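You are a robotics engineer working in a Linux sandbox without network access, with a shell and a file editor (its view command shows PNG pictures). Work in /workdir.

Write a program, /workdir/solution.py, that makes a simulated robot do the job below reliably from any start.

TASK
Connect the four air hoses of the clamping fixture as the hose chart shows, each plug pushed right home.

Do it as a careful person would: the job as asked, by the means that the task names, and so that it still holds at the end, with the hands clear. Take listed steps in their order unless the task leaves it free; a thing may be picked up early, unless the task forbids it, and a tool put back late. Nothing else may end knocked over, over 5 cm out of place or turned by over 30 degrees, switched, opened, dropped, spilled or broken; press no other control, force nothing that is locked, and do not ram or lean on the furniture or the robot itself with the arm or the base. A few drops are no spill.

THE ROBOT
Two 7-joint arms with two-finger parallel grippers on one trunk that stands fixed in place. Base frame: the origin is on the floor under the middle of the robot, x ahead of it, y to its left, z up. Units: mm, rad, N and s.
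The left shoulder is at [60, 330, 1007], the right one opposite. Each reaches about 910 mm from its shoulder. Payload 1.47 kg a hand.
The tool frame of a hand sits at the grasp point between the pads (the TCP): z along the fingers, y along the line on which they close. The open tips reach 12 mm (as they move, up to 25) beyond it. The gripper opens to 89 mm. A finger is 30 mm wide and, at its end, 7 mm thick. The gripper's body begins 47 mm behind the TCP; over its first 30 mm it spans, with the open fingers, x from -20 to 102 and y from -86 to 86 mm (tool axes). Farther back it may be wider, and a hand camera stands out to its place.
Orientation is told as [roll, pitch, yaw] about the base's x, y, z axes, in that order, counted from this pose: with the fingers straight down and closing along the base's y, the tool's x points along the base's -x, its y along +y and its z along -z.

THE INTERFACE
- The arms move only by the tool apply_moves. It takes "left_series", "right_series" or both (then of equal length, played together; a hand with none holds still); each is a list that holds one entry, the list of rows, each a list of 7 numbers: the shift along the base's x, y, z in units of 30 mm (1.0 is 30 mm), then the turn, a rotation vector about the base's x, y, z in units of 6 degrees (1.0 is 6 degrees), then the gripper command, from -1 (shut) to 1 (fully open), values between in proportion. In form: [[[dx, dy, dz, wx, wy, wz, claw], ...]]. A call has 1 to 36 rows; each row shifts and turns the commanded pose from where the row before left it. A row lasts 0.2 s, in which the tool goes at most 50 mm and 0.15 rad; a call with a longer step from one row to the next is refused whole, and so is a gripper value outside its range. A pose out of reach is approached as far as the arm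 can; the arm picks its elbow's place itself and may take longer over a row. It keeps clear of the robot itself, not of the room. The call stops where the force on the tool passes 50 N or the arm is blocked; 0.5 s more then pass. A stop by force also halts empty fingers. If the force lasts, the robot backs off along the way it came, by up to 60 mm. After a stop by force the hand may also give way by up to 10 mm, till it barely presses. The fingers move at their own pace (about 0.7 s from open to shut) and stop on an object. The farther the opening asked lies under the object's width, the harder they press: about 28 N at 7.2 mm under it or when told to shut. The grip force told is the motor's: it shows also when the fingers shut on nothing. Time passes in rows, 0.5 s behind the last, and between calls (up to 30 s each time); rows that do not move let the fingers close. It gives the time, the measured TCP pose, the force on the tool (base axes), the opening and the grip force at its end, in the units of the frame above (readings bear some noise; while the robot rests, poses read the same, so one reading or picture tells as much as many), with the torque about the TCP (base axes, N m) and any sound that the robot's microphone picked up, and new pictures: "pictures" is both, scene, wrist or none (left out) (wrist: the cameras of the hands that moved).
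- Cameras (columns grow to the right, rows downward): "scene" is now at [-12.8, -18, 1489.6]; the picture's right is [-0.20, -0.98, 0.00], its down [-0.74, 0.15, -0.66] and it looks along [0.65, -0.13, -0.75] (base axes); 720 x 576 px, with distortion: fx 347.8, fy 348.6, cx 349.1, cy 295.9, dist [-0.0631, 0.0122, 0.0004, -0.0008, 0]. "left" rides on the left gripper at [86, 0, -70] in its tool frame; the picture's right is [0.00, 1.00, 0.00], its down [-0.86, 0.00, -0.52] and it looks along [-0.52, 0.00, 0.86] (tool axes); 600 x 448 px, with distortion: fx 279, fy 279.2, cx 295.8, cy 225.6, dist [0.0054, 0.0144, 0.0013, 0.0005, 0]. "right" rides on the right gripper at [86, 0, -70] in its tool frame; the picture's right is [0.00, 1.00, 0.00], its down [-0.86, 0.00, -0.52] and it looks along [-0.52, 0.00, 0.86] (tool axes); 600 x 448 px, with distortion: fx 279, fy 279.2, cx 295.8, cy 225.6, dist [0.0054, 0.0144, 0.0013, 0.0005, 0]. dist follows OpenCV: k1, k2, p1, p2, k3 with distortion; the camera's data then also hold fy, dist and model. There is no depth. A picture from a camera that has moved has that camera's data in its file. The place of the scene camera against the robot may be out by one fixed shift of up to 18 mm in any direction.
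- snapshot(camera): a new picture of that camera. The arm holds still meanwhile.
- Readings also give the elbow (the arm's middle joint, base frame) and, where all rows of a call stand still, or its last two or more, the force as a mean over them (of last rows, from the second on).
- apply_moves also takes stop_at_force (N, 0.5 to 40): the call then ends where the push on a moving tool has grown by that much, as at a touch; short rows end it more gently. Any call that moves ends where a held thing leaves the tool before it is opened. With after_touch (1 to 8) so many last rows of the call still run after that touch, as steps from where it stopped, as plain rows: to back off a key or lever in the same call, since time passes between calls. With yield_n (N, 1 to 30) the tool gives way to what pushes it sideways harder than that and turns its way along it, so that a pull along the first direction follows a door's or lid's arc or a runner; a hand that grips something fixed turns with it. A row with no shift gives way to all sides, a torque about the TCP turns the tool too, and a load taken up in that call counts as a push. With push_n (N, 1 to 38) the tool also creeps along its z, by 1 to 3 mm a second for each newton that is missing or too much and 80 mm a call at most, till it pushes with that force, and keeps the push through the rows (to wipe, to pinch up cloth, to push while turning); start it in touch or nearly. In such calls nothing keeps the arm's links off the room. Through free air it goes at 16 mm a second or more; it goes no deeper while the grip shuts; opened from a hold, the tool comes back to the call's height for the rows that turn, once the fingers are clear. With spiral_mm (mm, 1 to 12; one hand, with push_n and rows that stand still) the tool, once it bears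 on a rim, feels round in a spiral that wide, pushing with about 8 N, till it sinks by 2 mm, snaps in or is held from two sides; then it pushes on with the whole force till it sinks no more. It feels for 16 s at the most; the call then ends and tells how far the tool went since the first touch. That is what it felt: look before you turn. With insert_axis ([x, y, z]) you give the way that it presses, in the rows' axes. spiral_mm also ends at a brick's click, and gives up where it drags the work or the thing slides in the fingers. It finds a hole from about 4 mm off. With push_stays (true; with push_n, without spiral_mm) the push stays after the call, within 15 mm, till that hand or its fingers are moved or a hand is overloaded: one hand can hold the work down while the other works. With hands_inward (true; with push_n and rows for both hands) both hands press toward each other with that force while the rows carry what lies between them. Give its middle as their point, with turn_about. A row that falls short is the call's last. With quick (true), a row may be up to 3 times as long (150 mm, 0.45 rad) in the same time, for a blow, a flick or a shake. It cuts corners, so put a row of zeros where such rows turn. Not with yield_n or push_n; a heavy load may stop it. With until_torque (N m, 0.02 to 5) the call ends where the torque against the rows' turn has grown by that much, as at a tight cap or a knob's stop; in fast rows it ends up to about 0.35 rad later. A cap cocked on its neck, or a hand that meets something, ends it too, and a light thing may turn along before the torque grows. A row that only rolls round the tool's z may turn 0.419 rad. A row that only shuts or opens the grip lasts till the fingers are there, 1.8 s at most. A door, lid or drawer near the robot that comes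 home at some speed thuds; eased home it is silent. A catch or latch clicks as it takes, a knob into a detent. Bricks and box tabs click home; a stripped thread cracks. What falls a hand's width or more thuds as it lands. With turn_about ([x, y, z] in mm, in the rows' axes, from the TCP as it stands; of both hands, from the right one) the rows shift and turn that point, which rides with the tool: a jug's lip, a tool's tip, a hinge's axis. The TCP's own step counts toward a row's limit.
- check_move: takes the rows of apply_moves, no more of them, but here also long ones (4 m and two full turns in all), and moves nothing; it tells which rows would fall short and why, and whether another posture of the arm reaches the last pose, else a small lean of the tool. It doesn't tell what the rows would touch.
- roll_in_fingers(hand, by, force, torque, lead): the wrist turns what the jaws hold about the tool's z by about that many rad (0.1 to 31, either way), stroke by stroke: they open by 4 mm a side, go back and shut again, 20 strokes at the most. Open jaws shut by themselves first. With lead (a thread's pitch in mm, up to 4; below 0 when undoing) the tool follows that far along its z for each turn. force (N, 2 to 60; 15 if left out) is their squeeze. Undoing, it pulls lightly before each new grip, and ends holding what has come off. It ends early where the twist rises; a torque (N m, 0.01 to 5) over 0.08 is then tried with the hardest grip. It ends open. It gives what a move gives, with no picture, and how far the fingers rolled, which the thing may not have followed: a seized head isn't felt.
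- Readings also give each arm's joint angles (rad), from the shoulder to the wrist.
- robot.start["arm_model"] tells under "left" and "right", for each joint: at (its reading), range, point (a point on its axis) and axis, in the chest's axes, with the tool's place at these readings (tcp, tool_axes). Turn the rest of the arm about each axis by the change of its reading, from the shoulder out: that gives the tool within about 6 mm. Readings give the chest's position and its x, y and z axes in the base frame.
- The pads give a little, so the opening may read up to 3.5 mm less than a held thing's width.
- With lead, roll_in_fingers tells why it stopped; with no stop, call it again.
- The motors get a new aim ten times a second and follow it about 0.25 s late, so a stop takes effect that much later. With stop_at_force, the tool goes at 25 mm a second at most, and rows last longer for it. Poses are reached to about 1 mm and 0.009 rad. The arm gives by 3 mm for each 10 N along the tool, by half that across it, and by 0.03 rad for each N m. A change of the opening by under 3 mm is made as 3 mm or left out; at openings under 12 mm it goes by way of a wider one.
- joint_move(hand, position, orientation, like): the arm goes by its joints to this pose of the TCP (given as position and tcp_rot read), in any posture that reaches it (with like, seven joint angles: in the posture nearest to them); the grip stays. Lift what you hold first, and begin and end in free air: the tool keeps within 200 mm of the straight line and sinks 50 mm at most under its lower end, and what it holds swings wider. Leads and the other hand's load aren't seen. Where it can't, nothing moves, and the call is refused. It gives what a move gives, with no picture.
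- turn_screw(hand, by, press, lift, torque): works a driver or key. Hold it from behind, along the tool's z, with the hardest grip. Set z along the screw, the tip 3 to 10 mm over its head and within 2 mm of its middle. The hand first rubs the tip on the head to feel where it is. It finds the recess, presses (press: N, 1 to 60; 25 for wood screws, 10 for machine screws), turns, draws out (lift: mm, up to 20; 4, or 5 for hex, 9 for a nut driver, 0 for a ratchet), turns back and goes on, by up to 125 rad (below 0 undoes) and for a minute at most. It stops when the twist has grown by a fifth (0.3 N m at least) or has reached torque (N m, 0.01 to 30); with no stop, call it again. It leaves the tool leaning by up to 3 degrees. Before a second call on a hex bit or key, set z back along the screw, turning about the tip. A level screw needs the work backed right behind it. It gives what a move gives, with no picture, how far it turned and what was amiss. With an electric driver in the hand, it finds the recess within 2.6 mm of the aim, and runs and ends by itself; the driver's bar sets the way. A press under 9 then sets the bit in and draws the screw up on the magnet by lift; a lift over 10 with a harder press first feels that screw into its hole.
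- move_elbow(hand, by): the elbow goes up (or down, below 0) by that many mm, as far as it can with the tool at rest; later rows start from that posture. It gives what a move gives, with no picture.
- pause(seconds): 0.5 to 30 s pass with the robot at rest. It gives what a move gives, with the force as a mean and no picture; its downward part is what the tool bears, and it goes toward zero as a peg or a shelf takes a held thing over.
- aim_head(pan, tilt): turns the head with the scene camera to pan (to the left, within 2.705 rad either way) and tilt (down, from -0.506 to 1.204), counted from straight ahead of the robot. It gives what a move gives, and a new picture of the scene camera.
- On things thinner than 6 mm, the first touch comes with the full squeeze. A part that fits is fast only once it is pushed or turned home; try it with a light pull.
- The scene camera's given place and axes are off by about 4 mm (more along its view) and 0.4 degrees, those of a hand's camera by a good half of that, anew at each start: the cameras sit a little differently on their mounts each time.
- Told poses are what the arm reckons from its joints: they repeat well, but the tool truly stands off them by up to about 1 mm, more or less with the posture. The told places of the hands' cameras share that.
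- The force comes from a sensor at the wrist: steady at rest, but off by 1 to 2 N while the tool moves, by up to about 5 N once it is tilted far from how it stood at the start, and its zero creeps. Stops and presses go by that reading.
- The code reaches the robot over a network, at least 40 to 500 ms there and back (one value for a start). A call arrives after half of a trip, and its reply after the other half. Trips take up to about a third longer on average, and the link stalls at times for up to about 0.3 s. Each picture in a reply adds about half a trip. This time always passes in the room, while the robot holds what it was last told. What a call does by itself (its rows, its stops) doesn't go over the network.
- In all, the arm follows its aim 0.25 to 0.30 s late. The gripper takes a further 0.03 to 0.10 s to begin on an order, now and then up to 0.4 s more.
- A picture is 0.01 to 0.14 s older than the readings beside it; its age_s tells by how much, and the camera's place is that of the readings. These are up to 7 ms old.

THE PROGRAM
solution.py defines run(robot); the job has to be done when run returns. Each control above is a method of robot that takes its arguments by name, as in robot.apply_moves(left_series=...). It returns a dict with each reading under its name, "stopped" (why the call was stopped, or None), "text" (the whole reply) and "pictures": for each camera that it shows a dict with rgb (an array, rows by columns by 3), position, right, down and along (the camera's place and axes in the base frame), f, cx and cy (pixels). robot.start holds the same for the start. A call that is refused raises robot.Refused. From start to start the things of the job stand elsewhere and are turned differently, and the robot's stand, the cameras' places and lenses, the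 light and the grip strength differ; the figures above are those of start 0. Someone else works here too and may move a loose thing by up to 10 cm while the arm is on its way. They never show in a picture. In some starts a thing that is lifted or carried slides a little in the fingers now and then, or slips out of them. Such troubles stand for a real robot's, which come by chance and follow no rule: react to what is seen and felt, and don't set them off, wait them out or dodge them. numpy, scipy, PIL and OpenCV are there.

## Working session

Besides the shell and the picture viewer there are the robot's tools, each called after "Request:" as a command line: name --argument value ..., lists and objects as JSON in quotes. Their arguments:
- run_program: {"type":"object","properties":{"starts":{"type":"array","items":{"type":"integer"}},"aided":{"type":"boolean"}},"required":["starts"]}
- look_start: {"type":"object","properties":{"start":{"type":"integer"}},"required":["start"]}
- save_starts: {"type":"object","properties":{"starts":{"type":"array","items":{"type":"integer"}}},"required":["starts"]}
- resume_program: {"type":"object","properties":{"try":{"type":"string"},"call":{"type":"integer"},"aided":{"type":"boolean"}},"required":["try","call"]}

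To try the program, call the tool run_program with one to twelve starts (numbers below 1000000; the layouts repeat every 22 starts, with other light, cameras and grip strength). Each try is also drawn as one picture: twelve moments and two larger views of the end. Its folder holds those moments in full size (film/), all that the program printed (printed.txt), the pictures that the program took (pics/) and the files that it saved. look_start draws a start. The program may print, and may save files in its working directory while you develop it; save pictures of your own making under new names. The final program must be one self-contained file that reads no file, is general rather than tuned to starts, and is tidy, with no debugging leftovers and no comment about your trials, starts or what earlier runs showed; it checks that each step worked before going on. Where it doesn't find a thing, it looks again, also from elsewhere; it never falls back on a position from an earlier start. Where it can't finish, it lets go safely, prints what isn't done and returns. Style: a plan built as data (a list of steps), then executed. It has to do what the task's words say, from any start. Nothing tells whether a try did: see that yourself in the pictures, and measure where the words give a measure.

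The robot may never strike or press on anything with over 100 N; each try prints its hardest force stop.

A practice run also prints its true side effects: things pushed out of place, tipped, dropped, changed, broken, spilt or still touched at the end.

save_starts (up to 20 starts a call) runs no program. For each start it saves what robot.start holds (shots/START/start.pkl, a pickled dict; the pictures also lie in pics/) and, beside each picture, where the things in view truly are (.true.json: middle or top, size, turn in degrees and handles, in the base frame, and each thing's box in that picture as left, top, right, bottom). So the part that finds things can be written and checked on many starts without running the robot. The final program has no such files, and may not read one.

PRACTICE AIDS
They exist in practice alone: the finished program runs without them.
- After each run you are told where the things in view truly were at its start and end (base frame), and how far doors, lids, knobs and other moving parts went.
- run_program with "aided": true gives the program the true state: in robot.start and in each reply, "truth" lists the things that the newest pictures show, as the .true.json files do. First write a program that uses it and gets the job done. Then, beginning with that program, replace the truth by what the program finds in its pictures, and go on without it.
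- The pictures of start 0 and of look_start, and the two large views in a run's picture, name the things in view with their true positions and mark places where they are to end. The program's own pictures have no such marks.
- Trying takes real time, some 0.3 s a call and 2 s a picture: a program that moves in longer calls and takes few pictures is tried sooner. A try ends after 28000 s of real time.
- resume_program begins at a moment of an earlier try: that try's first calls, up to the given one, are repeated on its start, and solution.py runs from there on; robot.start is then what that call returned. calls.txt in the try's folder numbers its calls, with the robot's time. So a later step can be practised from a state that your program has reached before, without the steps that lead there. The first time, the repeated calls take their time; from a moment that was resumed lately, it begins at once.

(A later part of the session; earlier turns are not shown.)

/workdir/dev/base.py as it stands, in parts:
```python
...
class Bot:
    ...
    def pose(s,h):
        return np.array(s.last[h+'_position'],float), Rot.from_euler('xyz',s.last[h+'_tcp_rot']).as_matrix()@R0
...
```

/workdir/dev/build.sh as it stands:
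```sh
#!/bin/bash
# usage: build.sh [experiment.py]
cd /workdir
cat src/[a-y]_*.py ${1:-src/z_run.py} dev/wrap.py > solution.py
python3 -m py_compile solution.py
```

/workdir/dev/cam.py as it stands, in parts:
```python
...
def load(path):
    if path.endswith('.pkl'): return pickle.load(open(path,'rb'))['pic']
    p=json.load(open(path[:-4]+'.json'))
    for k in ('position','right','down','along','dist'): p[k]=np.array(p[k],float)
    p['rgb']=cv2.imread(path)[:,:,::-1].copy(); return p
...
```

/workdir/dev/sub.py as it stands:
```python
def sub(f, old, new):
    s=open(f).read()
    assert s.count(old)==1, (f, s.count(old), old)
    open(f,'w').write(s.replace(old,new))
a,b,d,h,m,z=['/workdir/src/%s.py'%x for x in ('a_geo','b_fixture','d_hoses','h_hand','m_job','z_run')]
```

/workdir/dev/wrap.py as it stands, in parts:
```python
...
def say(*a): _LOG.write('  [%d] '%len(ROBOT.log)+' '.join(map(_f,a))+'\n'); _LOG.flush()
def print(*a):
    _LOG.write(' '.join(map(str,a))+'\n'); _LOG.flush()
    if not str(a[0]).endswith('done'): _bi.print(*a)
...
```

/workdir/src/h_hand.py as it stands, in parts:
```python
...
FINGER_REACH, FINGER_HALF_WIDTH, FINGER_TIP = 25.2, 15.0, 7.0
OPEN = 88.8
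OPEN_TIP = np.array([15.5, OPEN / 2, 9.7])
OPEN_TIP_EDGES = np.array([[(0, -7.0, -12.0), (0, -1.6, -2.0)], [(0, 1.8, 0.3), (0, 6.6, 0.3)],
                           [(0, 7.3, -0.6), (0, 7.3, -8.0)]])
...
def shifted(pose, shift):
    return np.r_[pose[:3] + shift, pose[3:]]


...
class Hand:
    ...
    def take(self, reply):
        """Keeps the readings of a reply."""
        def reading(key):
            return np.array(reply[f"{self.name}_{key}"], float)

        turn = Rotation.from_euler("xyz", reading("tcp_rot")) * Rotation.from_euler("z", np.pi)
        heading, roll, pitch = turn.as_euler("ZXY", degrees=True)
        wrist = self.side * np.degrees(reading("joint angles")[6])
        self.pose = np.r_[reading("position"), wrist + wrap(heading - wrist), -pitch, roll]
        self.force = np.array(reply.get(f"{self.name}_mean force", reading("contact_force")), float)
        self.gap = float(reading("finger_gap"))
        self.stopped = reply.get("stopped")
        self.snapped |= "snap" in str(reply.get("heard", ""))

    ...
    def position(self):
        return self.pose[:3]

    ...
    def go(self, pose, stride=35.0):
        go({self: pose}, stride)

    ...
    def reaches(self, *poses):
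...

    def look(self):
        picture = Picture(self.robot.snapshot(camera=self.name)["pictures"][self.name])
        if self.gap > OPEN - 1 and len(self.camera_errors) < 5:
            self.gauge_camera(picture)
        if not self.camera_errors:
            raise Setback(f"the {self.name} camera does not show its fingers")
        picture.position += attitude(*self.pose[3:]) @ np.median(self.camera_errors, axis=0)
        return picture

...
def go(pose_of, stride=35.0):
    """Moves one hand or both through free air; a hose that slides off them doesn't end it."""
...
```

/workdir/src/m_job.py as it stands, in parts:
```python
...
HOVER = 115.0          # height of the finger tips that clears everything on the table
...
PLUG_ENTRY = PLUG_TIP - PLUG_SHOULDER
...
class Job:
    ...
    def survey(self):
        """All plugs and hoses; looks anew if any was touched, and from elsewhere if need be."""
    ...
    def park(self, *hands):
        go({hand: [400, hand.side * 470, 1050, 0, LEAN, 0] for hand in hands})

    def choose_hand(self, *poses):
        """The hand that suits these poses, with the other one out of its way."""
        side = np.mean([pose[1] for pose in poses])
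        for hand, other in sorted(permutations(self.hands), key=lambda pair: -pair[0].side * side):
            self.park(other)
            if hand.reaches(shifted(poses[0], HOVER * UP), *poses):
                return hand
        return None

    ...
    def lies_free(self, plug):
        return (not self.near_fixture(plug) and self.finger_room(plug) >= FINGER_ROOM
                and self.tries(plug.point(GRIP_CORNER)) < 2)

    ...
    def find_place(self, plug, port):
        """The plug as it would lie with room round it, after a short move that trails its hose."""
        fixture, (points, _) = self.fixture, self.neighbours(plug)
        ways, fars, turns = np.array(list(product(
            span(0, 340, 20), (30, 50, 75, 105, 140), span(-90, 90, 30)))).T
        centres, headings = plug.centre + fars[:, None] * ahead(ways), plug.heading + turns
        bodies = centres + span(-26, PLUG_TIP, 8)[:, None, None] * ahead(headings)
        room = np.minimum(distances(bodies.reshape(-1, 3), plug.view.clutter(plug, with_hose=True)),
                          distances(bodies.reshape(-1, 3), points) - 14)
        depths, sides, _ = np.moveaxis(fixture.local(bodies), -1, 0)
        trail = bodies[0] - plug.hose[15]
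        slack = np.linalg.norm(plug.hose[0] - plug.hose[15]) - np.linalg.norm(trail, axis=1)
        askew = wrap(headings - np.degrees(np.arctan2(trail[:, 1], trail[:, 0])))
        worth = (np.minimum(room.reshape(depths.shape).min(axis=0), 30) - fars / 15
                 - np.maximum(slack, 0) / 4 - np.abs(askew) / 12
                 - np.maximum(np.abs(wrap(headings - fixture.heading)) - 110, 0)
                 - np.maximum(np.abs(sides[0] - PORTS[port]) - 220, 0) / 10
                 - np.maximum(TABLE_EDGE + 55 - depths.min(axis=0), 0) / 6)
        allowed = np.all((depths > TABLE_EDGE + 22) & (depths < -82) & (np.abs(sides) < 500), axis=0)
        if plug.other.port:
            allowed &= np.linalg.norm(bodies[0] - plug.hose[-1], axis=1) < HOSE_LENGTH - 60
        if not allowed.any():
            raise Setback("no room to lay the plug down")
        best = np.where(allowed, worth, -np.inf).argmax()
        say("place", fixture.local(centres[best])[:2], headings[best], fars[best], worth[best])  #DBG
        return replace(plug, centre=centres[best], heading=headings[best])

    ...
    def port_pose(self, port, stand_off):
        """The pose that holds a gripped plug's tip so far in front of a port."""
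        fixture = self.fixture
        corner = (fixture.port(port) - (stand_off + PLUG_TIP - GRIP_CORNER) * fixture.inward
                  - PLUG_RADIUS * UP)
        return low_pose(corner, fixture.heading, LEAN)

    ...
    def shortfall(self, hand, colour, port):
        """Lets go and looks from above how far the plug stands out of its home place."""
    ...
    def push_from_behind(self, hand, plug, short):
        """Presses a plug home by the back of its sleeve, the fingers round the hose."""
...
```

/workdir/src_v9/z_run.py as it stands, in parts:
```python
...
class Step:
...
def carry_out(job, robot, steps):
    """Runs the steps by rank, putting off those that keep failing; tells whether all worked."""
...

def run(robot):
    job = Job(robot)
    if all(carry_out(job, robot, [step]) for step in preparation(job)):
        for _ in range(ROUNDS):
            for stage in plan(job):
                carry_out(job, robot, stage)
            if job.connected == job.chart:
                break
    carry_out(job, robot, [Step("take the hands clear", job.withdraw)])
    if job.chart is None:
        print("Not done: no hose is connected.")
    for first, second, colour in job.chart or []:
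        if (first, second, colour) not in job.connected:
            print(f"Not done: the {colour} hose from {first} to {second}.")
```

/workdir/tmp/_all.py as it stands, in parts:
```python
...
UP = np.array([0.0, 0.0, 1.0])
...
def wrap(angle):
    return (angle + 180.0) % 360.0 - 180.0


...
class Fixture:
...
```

```bash
cd /workdir && python3 - <<'E'
import pickle,numpy as np,glob
np.set_printoptions(suppress=True,precision=2,linewidth=200)
Q={'left':[],'right':[]}
for f in sorted(glob.glob('runs/03[0-6]_*/log.pkl')):
    L=pickle.load(open(f,'rb'))
    for s,sg in(('left',1),('right',-1)):
        qs=[(i,np.array(r[s+'_joint angles'])) for i,(n,kw,r) in enumerate(L) if s+'_joint angles' in r and np.linalg.norm(np.array(r[s+'_position'])-[400,470*sg,1050])<3]
        al=np.array([r[s+'_joint angles'] for n,kw,r in L if s+'_joint angles' in r])
        if not qs: continue
        A=np.array([q for i,q in qs]); Q[s].append(A)
        if al[:,5].min()<0.15 or np.abs(A[:,[0,2,4,6]]).max()>1.4: print(f,s,len(L),'min q6',al[:,5].min(),al[:,5].argmin(),'park min',A.min(0),'max',A.max(0))
for s in Q:
    A=np.vstack(Q[s]); print(s,len(Q[s]),np.percentile(A,[1,10,50,90,99],axis=0)); print('first',np.median([a[0] for a in Q[s]],axis=0))
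E
python3 - <<'E'
import json,glob
f=sorted(glob.glob('/workdir/runs/040_start164/pics/*.json'))[10]
print(open(f).read()[:600])
E
```

```text
runs/030_start44/log.pkl left 308 min q6 0.237 7 park min [-2.37 -0.66 -0.2   2.37 -1.05  0.99 -0.5 ] max [-0.23  1.43  2.33  2.48  0.12  1.65  0.48]
runs/030_start44/log.pkl right 308 min q6 0.265 62 park min [-0.25 -0.95 -2.76  2.44 -0.62  0.99 -0.82] max [ 2.17  0.69 -0.18  2.47  0.51  1.17  0.12]
runs/030_start46/log.pkl left 366 min q6 0.045 7 park min [-0.07 -0.89 -0.7   2.44 -0.55  0.99 -0.31] max [ 0.48 -0.68 -0.32  2.48 -0.1   1.13  0.06]
runs/030_start47/log.pkl left 422 min q6 -0.04 7 park min [-0.79 -0.81 -0.62  2.45 -0.42  0.99 -0.72] max [ 0.34 -0.64  0.24  2.47  0.38  1.07 -0.05]
runs/030_start48/log.pkl left 530 min q6 -0.066 16 park min [-0.19 -1.11 -2.74  2.41 -0.8   0.98 -0.83] max [ 2.13  0.7  -0.22  2.48  0.53  1.31  0.27]
runs/030_start48/log.pkl right 530 min q6 0.236 368 park min [-2.38 -0.67 -0.27  2.37 -1.05  0.98 -0.39] max [-0.14  1.43  2.33  2.47 -0.01  1.65  0.48]
runs/030_start49/log.pkl left 310 min q6 0.016 134 park min [-0.41 -0.7  -0.38  2.46 -0.15  0.98 -0.51] max [ 0.01 -0.63 -0.05  2.48  0.14  1.   -0.27]
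runs/030_start49/log.pkl right 310 min q6 0.138 201 park min [-0.52 -0.92 -0.72  2.44 -0.58  1.01 -0.58] max [ 0.53 -0.63  0.04  2.47  0.21  1.15  0.09]
runs/030_start51/log.pkl left 340 min q6 0.185 257 park min [-2.26 -0.68 -0.33  2.4  -0.89  0.99 -0.47] max [-0.07  1.22  2.32  2.47  0.09  1.42  0.35]
runs/030_start51/log.pkl right 340 min q6 0.286 29 park min [-1.84 -0.69 -0.38  2.33 -1.27  0.99 -0.3 ] max [-0.    1.76  2.48  2.48 -0.13  2.07  0.63]
runs/030_start56/log.pkl left 351 min q6 0.054 7 park min [-2.29 -0.67 -0.28  2.4  -0.87  0.98 -0.55] max [-0.12  1.19  2.32  2.48  0.18  1.4   0.33]
runs/030_start56/log.pkl right 351 min q6 0.061 15 park min [ 0.16 -0.74 -2.57  2.4  -0.27  1.02 -1.07] max [ 1.87  0.88 -0.49  2.46  0.81  1.33 -0.17]
runs/030_start57/log.pkl left 561 min q6 -0.009 8 park min [-2.42 -0.68 -0.29  2.34 -1.23  0.99 -0.42] max [-0.11  1.69  2.44  2.48  0.03  1.97  0.61]
runs/030_start57/log.pkl right 561 min q6 0.421 0 park min [-2.34 -0.7  -0.37  2.39 -0.91  0.99 -0.45] max [-0.01  1.23  2.33  2.48  0.06  1.44  0.36]
runs/030_start58/log.pkl left 461 min q6 0.003 8 park min [-0.5  -0.69 -0.36  2.47 -0.13  0.99 -0.57] max [-0.02 -0.63  0.02  2.48  0.2   1.01 -0.29]
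runs/030_start58/log.pkl right 461 min q6 0.173 16 park min [-0.33 -0.84 -2.68  2.43 -0.46  0.99 -0.91] max [ 2.06  0.74 -0.12  2.47  0.61  1.17 -0.01]
runs/030_start59/log.pkl left 326 min q6 -0.73 143 park min [-2.38 -1.25 -0.83  2.37 -1.01  0.99 -0.35] max [ 0.92  1.37  2.33  2.47 -0.07  1.58  0.45]
runs/030_start59/log.pkl right 326 min q6 0.138 213 park min [-2.5  -0.74 -0.49  2.42 -0.7   0.99 -0.41] max [0.15 1.01 2.37 2.47 0.01 1.23 0.19]
runs/030_start64/log.pkl left 342 min q6 -0.087 28 park min [-0.77 -0.76 -0.54  2.46 -0.32  0.99 -0.7 ] max [ 0.22 -0.65  0.24  2.47  0.37  1.05 -0.13]
runs/030_start64/log.pkl right 342 min q6 0.237 0 park min [-2.41 -0.65 -0.21  2.42 -0.77  0.99 -0.43] max [-0.21  1.08  2.34  2.48  0.04  1.29  0.26]
runs/030_start65/log.pkl left 398 min q6 -0.052 7 park min [-2.5  -0.9  -0.71  2.42 -0.69  0.98 -0.43] max [0.5  1.01 2.37 2.47 0.04 1.23 0.18]
runs/030_start65/log.pkl right 398 min q6 0.133 272 park min [-2.39 -0.69 -0.38  2.38 -0.99  0.99 -0.31] max [ 0.    1.35  2.33  2.48 -0.11  1.56  0.43]
runs/031_start57/log.pkl left 254 min q6 -0.005 7 park min [-2.52  1.    2.32  2.4  -0.86  1.21  0.17] max [-2.3   1.18  2.38  2.44 -0.68  1.38  0.32]
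runs/031_start57/log.pkl right 254 min q6 0.222 0 park min [-2.19 -0.65 -0.17  2.39 -0.96  0.99 -0.46] max [-0.26  1.3   2.32  2.47  0.07  1.5   0.41]
runs/032_start47/log.pkl left 342 min q6 -0.086 9 park min [-0.66 -0.67 -0.28  2.47 -0.06  0.98 -0.65] max [-0.12 -0.65  0.15  2.48  0.3   1.02 -0.34]
runs/033_start69/log.pkl left 347 min q6 -0.077 8 park min [-2.35 -1.08 -0.8   2.4  -0.81  0.99 -0.46] max [0.72 1.13 2.33 2.48 0.07 1.34 0.27]
runs/033_start69/log.pkl right 347 min q6 0.218 234 park min [-2.4  -0.67 -0.27  2.38 -1.01  0.98 -0.38] max [-0.14  1.38  2.34  2.48 -0.01  1.58  0.45]
runs/033_start70/log.pkl left 380 min q6 -0.07 7 park min [-0.05 -1.26 -2.77  2.39 -0.93  0.99 -0.81] max [ 2.18  0.69 -0.33  2.47  0.5   1.46  0.38]
runs/033_start70/log.pkl right 380 min q6 0.25 217 park min [-2.33 -0.68 -0.31  2.4  -0.84  0.99 -0.34] max [-0.09  1.17  2.33  2.48 -0.07  1.37  0.3 ]
runs/033_start74/log.pkl left 462 min q6 0.072 7 park min [-0.6  -0.69 -0.37  2.46 -0.15  0.99 -0.62] max [-0.   -0.64  0.1   2.48  0.27  1.02 -0.27]
runs/033_start74/log.pkl right 462 min q6 0.223 305 park min [-2.43 -0.7  -0.38  2.42 -0.76  1.   -0.66] max [0.01 1.07 2.35 2.47 0.31 1.28 0.24]
runs/033_start75/log.pkl left 360 min q6 -0.005 7 park min [-0.72 -0.74 -0.5   2.46 -0.28  0.99 -0.69] max [ 0.17 -0.65  0.19  2.48  0.35  1.03 -0.17]
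runs/033_start75/log.pkl right 360 min q6 0.251 245 park min [-2.37 -0.67 -0.3   2.4  -0.81  0.99 -0.38] max [-0.1   1.13  2.33  2.48 -0.02  1.33  0.28]
runs/033_start77/log.pkl left 329 min q6 -0.017 7 park min [-2.4  -0.69 -0.34  2.38 -1.01  0.99 -0.48] max [-0.05  1.36  2.34  2.48  0.1   1.57  0.44]
runs/033_start77/log.pkl right 329 min q6 0.279 48 park min [ 0.16 -0.79 -2.77  2.44 -0.37  1.01 -0.82] max [ 2.17  0.7  -0.49  2.47  0.51  1.11 -0.08]
runs/033_start79/log.pkl left 1083 min q6 0.003 7 park min [-0.23 -0.77 -2.65  2.43 -0.34  0.99 -0.94] max [ 2.01  0.77 -0.2   2.47  0.66  1.19 -0.11]
runs/033_start80/log.pkl left 481 min q6 0.016 7 park min [-0.14 -0.97 -0.75  2.43 -0.65  0.99 -0.37] max [ 0.59 -0.66 -0.27  2.48 -0.03  1.19  0.14]
runs/033_start80/log.pkl right 481 min q6 0.202 15 park min [ 0.12 -0.95 -2.77  2.43 -0.63  1.01 -0.82] max [ 2.17  0.69 -0.47  2.46  0.51  1.18  0.13]
runs/033_start82/log.pkl left 371 min q6 0.133 283 park min [-2.43 -0.67 -0.25  2.37 -1.04  0.98 -0.47] max [-0.17  1.41  2.35  2.48  0.09  1.63  0.47]
runs/033_start82/log.pkl right 371 min q6 0.133 252 park min [-2.5  -0.72 -0.47  2.37 -1.02  0.98 -0.46] max [0.12 1.38 2.37 2.48 0.07 1.6  0.45]
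runs/033_start83/log.pkl left 374 min q6 0.054 7 park min [-2.36 -0.66 -0.21  2.41 -0.81  0.98 -0.53] max [-0.21  1.13  2.33  2.48  0.16  1.33  0.28]
runs/033_start84/log.pkl left 414 min q6 0.086 7 park min [-2.42 -0.73 -0.47  2.39 -0.9   0.99 -0.52] max [0.14 1.23 2.34 2.48 0.14 1.44 0.36]
runs/033_start84/log.pkl right 414 min q6 -0.621 207 park min [-1.25 -0.79 -0.44  2.43 -0.21  0.99 -0.96] max [ 0.08 -0.67  0.56  2.48  0.68  1.22 -0.23]
runs/033_start85/log.pkl left 358 min q6 -0.003 8 park min [ 0.2  -0.8  -2.77  2.43 -0.39  1.03 -0.93] max [ 2.18  0.76 -0.52  2.47  0.64  1.19 -0.07]
runs/033_start85/log.pkl right 358 min q6 0.208 242 park min [-2.49 -0.68 -0.35  2.42 -0.69  0.99 -0.58] max [-0.04  1.01  2.37  2.48  0.23  1.23  0.18]
runs/033_start87/log.pkl left 412 min q6 0.021 7 park min [-2.5  -0.86 -0.66  2.43 -0.7   0.99 -0.48] max [0.41 1.01 2.37 2.48 0.1  1.23 0.19]
runs/033_start87/log.pkl right 412 min q6 0.14 292 park min [-2.39 -0.74 -0.49  2.36 -1.04  1.01 -0.22] max [ 0.15  1.42  2.34  2.47 -0.23  1.64  0.48]
runs/036_start100/log.pkl left 515 min q6 0.07 7 park min [-0.49 -0.69 -0.36  2.47 -0.14  0.98 -0.56] max [-0.02 -0.64  0.02  2.48  0.2   1.   -0.28]
runs/036_start100/log.pkl right 515 min q6 0.049 16 park min [ 0.09 -0.8  -2.76  2.44 -0.39  1.   -0.83] max [ 2.16  0.7  -0.44  2.47  0.52  1.11 -0.07]
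runs/036_start101/log.pkl left 388 min q6 -0.052 7 park min [-0.48 -1.   -0.77  2.43 -0.68  0.98 -0.55] max [ 0.63 -0.64  0.    2.48  0.19  1.21  0.17]
runs/036_start101/log.pkl right 388 min q6 0.25 265 park min [-2.35 -0.68 -0.36  2.4  -0.82  0.99 -0.38] max [-0.03  1.14  2.33  2.48 -0.03  1.35  0.3 ]
runs/036_start103/log.pkl left 394 min q6 -0.037 7 park min [-0.45 -0.87 -0.68  2.44 -0.51  0.98 -0.54] max [ 0.44 -0.63 -0.02  2.47  0.17  1.11  0.03]
runs/036_start103/log.pkl right 394 min q6 0.134 274 park min [-2.49 -0.68 -0.33  2.42 -0.71  0.98 -0.52] max [-0.07  1.02  2.36  2.48  0.15  1.24  0.19]
runs/036_start108/log.pkl left 375 min q6 0.129 7 park min [ 0.2  -0.79 -2.62  2.4  -0.37  1.03 -1.12] max [ 1.96  0.95 -0.53  2.46  0.87  1.39 -0.09]
runs/036_start108/log.pkl right 375 min q6 0.244 258 park min [-2.35 -0.69 -0.36  2.4  -0.83  0.99 -0.34] max [-0.02  1.14  2.33  2.48 -0.07  1.35  0.29]
runs/036_start123/log.pkl left 399 min q6 -0.042 8 park min [-0.92 -1.   -0.77  2.43 -0.68  1.   -0.79] max [ 0.63 -0.64  0.34  2.47  0.47  1.22  0.17]
runs/036_start123/log.pkl right 399 min q6 0.211 272 park min [-2.46 -0.73 -0.48  2.37 -1.01  1.   -0.27] max [ 0.14  1.37  2.36  2.47 -0.14  1.58  0.45]
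runs/036_start145/log.pkl left 403 min q6 -0.031 8 park min [-2.43 -0.92 -0.72  2.39 -0.92  1.   -0.3 ] max [ 0.52  1.25  2.35  2.47 -0.12  1.46  0.38]
runs/036_start145/log.pkl right 403 min q6 0.213 277 park min [-2.42 -0.67 -0.32  2.37 -1.05  0.99 -0.38] max [-0.08  1.42  2.35  2.47 -0.02  1.65  0.48]
runs/036_start90/log.pkl left 363 min q6 0.051 7 park min [-0.86 -0.72 -0.44  2.46 -0.21  0.98 -0.76] max [ 0.09 -0.65  0.3   2.48  0.43  1.07 -0.22]
runs/036_start90/log.pkl right 363 min q6 0.175 246 park min [-2.33 -0.66 -0.25  2.4  -0.84  0.99 -0.43] max [-0.17  1.16  2.33  2.48  0.05  1.37  0.3 ]
runs/036_start91/log.pkl left 401 min q6 -0.059 7 park min [-2.45 -0.88 -0.69  2.39 -0.92  1.   -0.27] max [ 0.46  1.24  2.35  2.47 -0.16  1.45  0.37]
runs/036_start91/log.pkl right 401 min q6 0.22 275 park min [-2.42 -0.68 -0.32  2.37 -1.04  0.98 -0.41] max [-0.08  1.42  2.35  2.48  0.01  1.64  0.48]
runs/036_start93/log.pkl left 400 min q6 0.173 308 park min [-2.33 -0.66 -0.23  2.36 -1.06  0.99 -0.39] max [-0.18  1.45  2.34  2.47  0.01  1.67  0.49]
runs/036_start93/log.pkl right 400 min q6 0.124 277 park min [-0.37 -0.95 -0.75  2.43 -0.63  0.98 -0.5 ] max [ 0.58 -0.64 -0.08  2.48  0.12  1.18  0.13]
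runs/036_start94/log.pkl left 365 min q6 -0.073 7 park min [-0.36 -0.89 -0.7   2.44 -0.55  0.99 -0.49] max [ 0.48 -0.63 -0.09  2.48  0.12  1.12  0.06]
runs/036_start94/log.pkl right 365 min q6 0.367 0 park min [-1.98 -0.68 -0.33  2.33 -1.26  0.99 -0.33] max [-0.07  1.75  2.48  2.48 -0.09  2.06  0.63]
runs/036_start95/log.pkl left 440 min q6 0.012 7 park min [-2.1  -0.76 -0.52  2.36 -1.09  0.98 -0.55] max [0.2  1.48 2.35 2.48 0.19 1.71 0.52]
runs/036_start95/log.pkl right 440 min q6 -0.836 17 park min [ 0.15 -0.75 -2.76  2.43 -0.3   1.02 -0.89] max [ 2.17  0.73 -0.49  2.47  0.58  1.15 -0.15]
runs/036_start98/log.pkl left 470 min q6 0.143 6 park min [-0.26 -0.94 -0.73  2.43 -0.61  0.98 -0.43] max [ 0.56 -0.64 -0.18  2.48  0.04  1.17  0.11]
runs/036_start98/log.pkl right 470 min q6 -0.651 240 park min [-0.31 -1.06 -0.8   2.41 -0.75  0.99 -0.46] max [ 0.71 -0.64 -0.13  2.48  0.08  1.28  0.23]
left 38 [[-2.5  -1.25 -2.66  2.36 -1.09  0.98 -0.92]
 [-2.07 -0.89 -0.73  2.39 -0.92  0.99 -0.5 ]
 [-0.13 -0.66 -0.27  2.47 -0.1   1.   -0.31]
 [ 0.55  1.24  2.33  2.48  0.12  1.46  0.37]
 [ 2.03  1.48  2.37  2.48  0.64  1.71  0.52]]
first [-0.05 -0.67 -0.33  2.47 -0.11  0.99 -0.3 ]
right 39 [[-2.49 -1.06 -2.76  2.35 -1.19  0.98 -0.97]
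 [-2.27 -0.74 -0.81  2.38 -0.99  0.99 -0.81]
 [-0.14 -0.65 -0.27  2.47 -0.08  1.   -0.33]
 [ 0.76  1.33  2.33  2.48  0.5   1.55  0.43]
 [ 2.17  1.63  2.4   2.48  0.69  1.89  0.58]]
first [-0.01 -0.69 -0.38  2.47 -0.14  0.99 -0.28]
{"position": [440.2, 140.7, 1194.5], "right": [-0.0071, -1.0, 0.0059], "down": [-0.9809, 0.0081, 0.1946], "along": [-0.1946, -0.0044, -0.9808], "f": 279.0, "cx": 295.8, "cy": 225.6, "fy": 279.2, "dist": [0.0054, 0.0144, 0.0013, 0.0005, 0], "model": "radial", "age_s": 0.046}
```

```bash
cd /workdir && python3 - <<'E'
exec(open('/workdir/dev/sub.py').read())
sub(h,'''OPEN = 88.8
''','''OPEN = 88.8
REST_POSTURE = [0.0, -0.68, -0.35, 2.47, -0.12, 1.0, -0.3]  # the joints of a parked arm
''')
sub(h,'''        wrist = self.side * np.degrees(reading("joint angles")[6])
''','''        self.joints, self.rotation = reading("joint angles"), reading("tcp_rot")
        wrist = self.side * np.degrees(self.joints[6])
''')
sub(h,'''        turn = Rotation.from_euler("xyz", reading("tcp_rot")) * Rotation.from_euler("z", np.pi)
        heading, roll, pitch = turn.as_euler("ZXY", degrees=True)
        self.joints, self.rotation = reading("joint angles"), reading("tcp_rot")
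''','''        self.joints, self.rotation = reading("joint angles"), reading("tcp_rot")
        turn = Rotation.from_euler("xyz", self.rotation) * Rotation.from_euler("z", np.pi)
        heading, roll, pitch = turn.as_euler("ZXY", degrees=True)
''')
sub(h,'''    def look(self):
''','''    def unfold(self):
        """Brings a parked arm whose shoulder or wrist has flipped over back to its usual posture."""
        if np.abs(self.joints - REST_POSTURE).max() > np.pi / 2:
            say("unfold", self.name, self.joints)  #DBG
            with suppress(self.robot.Refused):
                self.take(self.robot.joint_move(hand=self.name, position=self.position.tolist(),
                                                orientation=self.rotation.tolist(), like=REST_POSTURE))
            say("unfolded", self.name, self.joints, self.pose, self.stopped)  #DBG

    def look(self):
''')
sub(m,'''        side = np.mean([pose[1] for pose in poses])
        for hand, other in sorted(permutations(self.hands), key=lambda pair: -pair[0].side * side):
            self.park(other)
            if hand.reaches(shifted(poses[0], HOVER * UP), *poses):
                return hand
''','''        side, way = np.mean([pose[1] for pose in poses]), (shifted(poses[0], HOVER * UP), *poses)
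        for hand, other in sorted(permutations(self.hands), key=lambda pair: -pair[0].side * side):
            self.park(other)
            wrist_flipped = hand.joints[5] < 0
            if not wrist_flipped and hand.reaches(*way):
                return hand
            self.park(hand)
            hand.unfold()
            if hand.reaches(*way):
                return hand
''')
sub(m,'''        worth = (np.minimum(room.reshape(depths.shape).min(axis=0), 30) - fars / 15
                 - np.maximum(slack, 0) / 4 - np.abs(askew) / 12
                 - np.maximum(np.abs(wrap(headings - fixture.heading)) - 110, 0)
''','''        widest = 110
        if self.lies_free(plug):  # then it is its direction that no hand can follow
            widest = np.clip(abs(wrap(plug.heading - fixture.heading)) - 50, 30, widest)
        worth = (np.minimum(room.reshape(depths.shape).min(axis=0), 30) - fars / 15
                 - np.maximum(slack, 0) / 4 - np.abs(askew) / 12
                 - np.maximum(np.abs(wrap(headings - fixture.heading)) - widest, 0)
''')
E
dev/build.sh tmp/exp164.py
```

```text
(no output)
```

Request:
resume_program --try "runs/040_start164" --call 435

```text
start 164: the program ran to its end; ended at 999 s after 42 calls; force stops 0; side effects: none; picture: runs/043_start164/film.png
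truly, at the start (base frame, mm): blue air hose middle [488.0, -79.0, 743.0]; blue hose plug middle [421.0, 131.0, 748.0], turned -162.0 degrees; blue hose plug middle [555.0, -288.0, 748.0], turned 18.0 degrees; yellow air hose middle [559.0, -37.0, 744.0]; yellow hose plug middle [511.0, 178.0, 748.0], turned 11.0 degrees; yellow hose plug middle [613.0, -250.0, 748.0], turned -157.0 degrees; blue air hose middle [467.0, -190.0, 743.0]; blue hose plug middle [439.0, 28.0, 748.0], turned -172.0 degrees; blue hose plug middle [496.0, -408.0, 748.0], turned 7.0 degrees; yellow air hose middle [597.0, -230.0, 743.0]; yellow hose plug middle [588.0, -11.0, 748.0], turned 2.0 degrees; yellow hose plug middle [605.0, -450.0, 748.0], turned -178.0 degrees
truly, at the end (base frame, mm): blue air hose middle [514.0, -18.0, 766.0]; blue hose plug middle [625.0, 45.0, 787.0], turned -90.0 degrees; blue hose plug middle [625.0, -54.0, 787.0], turned 92.0 degrees; yellow air hose middle [507.0, -5.0, 758.0]; yellow hose plug middle [599.0, 123.0, 748.0], turned 115.0 degrees; yellow hose plug middle [625.0, -98.0, 787.0], turned 88.0 degrees; blue air hose middle [513.0, -214.0, 768.0]; blue hose plug middle [625.0, -142.0, 787.0], turned -90.0 degrees; blue hose plug middle [625.0, -285.0, 787.0], turned -90.0 degrees; yellow air hose middle [524.0, -281.0, 765.0]; yellow hose plug middle [625.0, -186.0, 787.0], turned -88.0 degrees; yellow hose plug middle [625.0, -382.0, 788.0], turned -82.0 degrees
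```

```bash
cd /workdir; cut -c1-300 runs/043_start164/dbg.txt; tail -2 runs/040_start165/calls.txt; cat runs/040_start165/printed.txt; python3 - <<'E'
import pickle
L=pickle.load(open('/workdir/runs/043_start164/log.pkl','rb'))
for n,kw,r in L:
    if n=='joint_move': print(kw,r)
E
```

```text
  [2] cam left [-1.5 -1.2 -0.2] 1.00
  [3] cam right [-1.6 -0.  -0.2] 0.93
  [3] survey b B:98-1:96 c52 | b C:98-3:95 c55 | y 2:88-(-32,243,24):93 c42 | y 4:91-(-102,-392,-67):93 c47
  [3] free? False 99.00 0
  [5] unfold right [ 1.2  0.4 -2.1  2.  -2.5 -1.2  2.1]
  [6] unfolded right [ 0.  -0.7 -0.4  2.5 -0.1  1.  -0.3] [ 400.  -469.1 1049.5    0.1   20.     0.3] None
  [9] cam right [-1.4 -0.5 -0.4] 1.00
  [9] hover [-100.7 -394.8] -67.26 m 0.97 vs survey [2.4 0.7 0. ] room 99.00
  [13] touch -0.31
  [15] grip 15.50
  [15] height 65
  [17] mouth D -1.27 -0.08 0.80
  [17] held right slide 1.71 side -0.98 m 0.89 gap 15.50
  [21] enter 0 0 5.16 [-1.2  0.3 -0.4] 
  [22]      press [ 5.3 -0.4 -1.1] [-4.6  0.4  0.1] [ 1.9  0.1 -0.2]   
  [23]      press [ 5.9 -0.2 -1.2] [-7.3 -0.1 -0.1] [3.3 0.3 0.8]   
  [24]      press [ 6.3 -0.  -1.4] [-9.1 -0.8 -0.7] [4.9 0.4 2.4]   
  [25]      press [ 6.9 -0.3 -1. ] [-11.3  -0.3  -1.8] [6.3 0.8 4. ]   
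  [26]      press [10.  -0.2  0.5] [-9.5 -0.4 -3.4] [5.2 1.1 4.2]   
  [27]      press [10.3 -0.   0.7] [-12.6  -1.6  -2.8] [6.9 1.4 4.5]   
  [28]      press [10.6 -0.2  0.6] [-15.   -1.4  -1.9] [8.6 1.7 4.8]   
  [29]      press [11.1  0.2  0.7] [-19.7  -2.   -0.3] [10.1  1.6  5. ]   
  [30]      press [11.5 -0.2  0.9] [-23.3  -1.7   0.6] [11.7  1.7  5.2]   
  [31]      press [11.9  0.1  0.5] [-26.2  -1.6   1.8] [13.3  1.6  5.8]   
  [32]      press [12.4  0.1  0.8] [-27.8  -1.5   0.6] [14.8  1.4  8. ]   
  [33]      press [13.6  0.3  0.9] [-28.1  -2.7  -0.6] [15.6  2.2  9.2]   
  [34]      press [15.1  0.2  1. ] [-29.6  -3.7   0. ] [16.1  3.   8.7]   
  [35]      press [20.  -0.5  0.9] [-24.7  -2.8  -1.8] [13.2  3.2  7.5]  SNAP 
  [40] mouth D -1.10 -0.24 0.81
  [40] short -0.76 0.10 0.90 
D: done
take the hands clear: done
444 973.7 s snapshot
445 984.8 s apply_moves
find the fixture and read the chart: done
feel the table: done
make room for plug 1: the plug had to be drawn from the fixture first
make room for plug 1: done
make room for plug 2: done
make room for plug 4: done
make room for plug 3: done
blue plug into port 1: the plug had to be laid free first
yellow plug into port 4: done
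yellow plug into port 2: the fingers came down on something
yellow plug into port 2: the plug had to be laid free first
yellow plug into port 2: done
blue plug into port 3: the fingers came down on something
blue plug into port 1: done
blue plug into port 3: the plug had to be laid free first
blue plug into port 3: the plug had to be laid free first
blue plug into port 3: done
make room for plug B: done
make room for plug D: done
make room for plug A: done
make room for plug C: done
blue plug into port B: done
blue plug into port C: done
yellow plug into port D: done
yellow plug into port A: done
check the hoses against the chart: done
take the hands clear: done
{'hand': 'right', 'position': [399.8, -469.6, 1049.7], 'orientation': [-0.002, 0.347, -3.142], 'like': [0.0, -0.68, -0.35, 2.47, -0.12, 1.0, -0.3]} {'stopped': None, 't': 935.3, 'left_position': [399.6, 469.3, 1049.6], 'left_tcp_rot': [-0.004, 0.342, -3.14], 'left_contact_force': [-0.3, -0.1, -0.6], 'left_moment': [0.02, -0.07, -0.01], 'left_finger_gap': 88.8, 'left_finger_force': 0.2, 'left_joint angles': [-2.122, 1.346, 2.321, 2.377, -0.997, 1.567, 0.436], 'left_elbow': [-53.0, 587.1, 1106.9], 'right_position': [400.0, -469.1, 1049.5], 'right_tcp_rot': [-0.006, 0.349, -3.142], 'right_contact_force': [-0.3, -0.2, -0.5], 'right_moment': [0.03, -0.07, 0.02], 'right_finger_gap': 88.8, 'right_finger_force': 0.1, 'right_joint angles': [0.002, -0.695, -0.377, 2.471, -0.143, 0.998, -0.278], 'right_elbow': [-90.2, -348.9, 1263.0], 'chest position': [-0.1, 0.1, 1007.0], 'chest axes': [[1.0, -0.0001, -0.0001], [0.0001, 1.0, 0.0], [0.0001, 0.0, 1.0]], 'head pan, tilt': [-0.087, 0.906]}
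```

View /workdir/runs/040_start165/film.png

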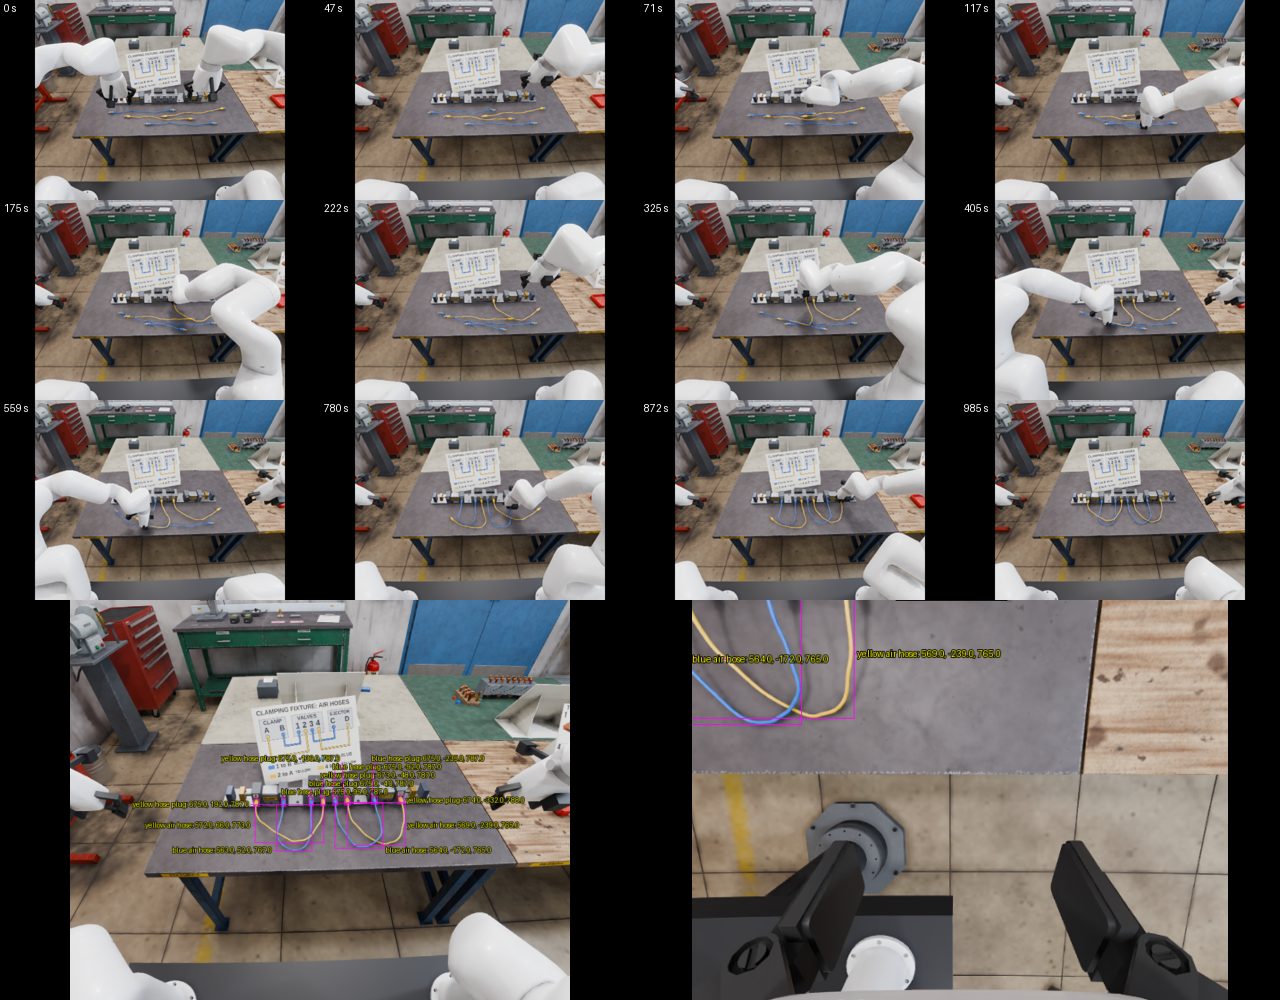

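```bash
cd /workdir && python3 - <<'E'
z=open('/workdir/src/z_run.py').read()
z=z[:z.index('def run(robot):')]+'''def run(robot):
    job = Job(robot)
    job.fixture = Fixture(np.array([683.0, -70.0, 787.2]), 0.0)
    job.chart = [("1","B","blue"),("2","A","yellow"),("3","C","blue"),("4","D","yellow")]
    job.survey()
    def show():
        for t in ROBOT.truth:
            if "plug" in t["name"]: say(t["name"], t["centre"], t.get("tilt"), {k: v for k, v in t.items() if k not in ("name", "centre", "tilt", "box", "size")})
    show()
    for port, colour in (("2", "yellow"), ("3", "blue"), ("D", "yellow")):
        hand = job.choose_hand(job.port_pose(port, -PLUG_ENTRY - 25))
        hand.snapped = False
        hand.go(shifted(job.port_pose(port, 70), 80 * UP))
        short, seen = job.shortfall(hand, colour, port)
        job.push_from_behind(hand, seen, short)
        short, seen = job.shortfall(hand, colour, port)
    job.touched = True
    job.survey()
    show()
    carry_out(job, robot, [Step("take the hands clear", job.withdraw)])
'''
open('/workdir/tmp/exp165.py','w').write(z)
E
dev/build.sh tmp/exp165.py
```

```text
(no output)
```

Request:
resume_program --try "runs/040_start165" --call 445 --aided true

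```text
start 165: the program ran to its end; ended at 1195 s after 116 calls; force stops 0; side effects: none; picture: runs/044_start165/film.png
truly, at the start (base frame, mm): blue air hose middle [606.0, 93.0, 743.0]; blue hose plug middle [600.0, 313.0, 748.0], turned -178.0 degrees; blue hose plug middle [612.0, -127.0, 748.0], turned 1.0 degrees; yellow air hose middle [546.0, -26.0, 743.0]; yellow hose plug middle [563.0, 193.0, 748.0], turned -5.0 degrees; yellow hose plug middle [529.0, -245.0, 748.0], turned 176.0 degrees; blue air hose middle [493.0, -168.0, 743.0]; blue hose plug middle [497.0, 52.0, 748.0], turned 179.0 degrees; blue hose plug middle [489.0, -388.0, 748.0], turned -1.0 degrees; yellow air hose middle [586.0, -278.0, 743.0]; yellow hose plug middle [556.0, -60.0, 748.0], turned 8.0 degrees; yellow hose plug middle [615.0, -496.0, 748.0], turned -172.0 degrees
truly, at the end (base frame, mm): blue air hose middle [562.0, 51.0, 767.0]; blue hose plug middle [675.0, 95.0, 787.0], turned -91.0 degrees; blue hose plug middle [675.0, -4.0, 787.0], turned -89.0 degrees; yellow air hose middle [573.0, 65.0, 773.0]; yellow hose plug middle [675.0, 192.0, 787.0], turned -89.0 degrees; yellow hose plug middle [675.0, -48.0, 787.0], turned -90.0 degrees; blue air hose middle [564.0, -171.0, 765.0]; blue hose plug middle [675.0, -92.0, 787.0], turned -90.0 degrees; blue hose plug middle [675.0, -235.0, 787.0], turned -92.0 degrees; yellow air hose middle [569.0, -241.0, 764.0]; yellow hose plug middle [675.0, -136.0, 787.0], turned -85.0 degrees; yellow hose plug middle [675.0, -332.0, 787.0], turned -90.0 degrees
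```

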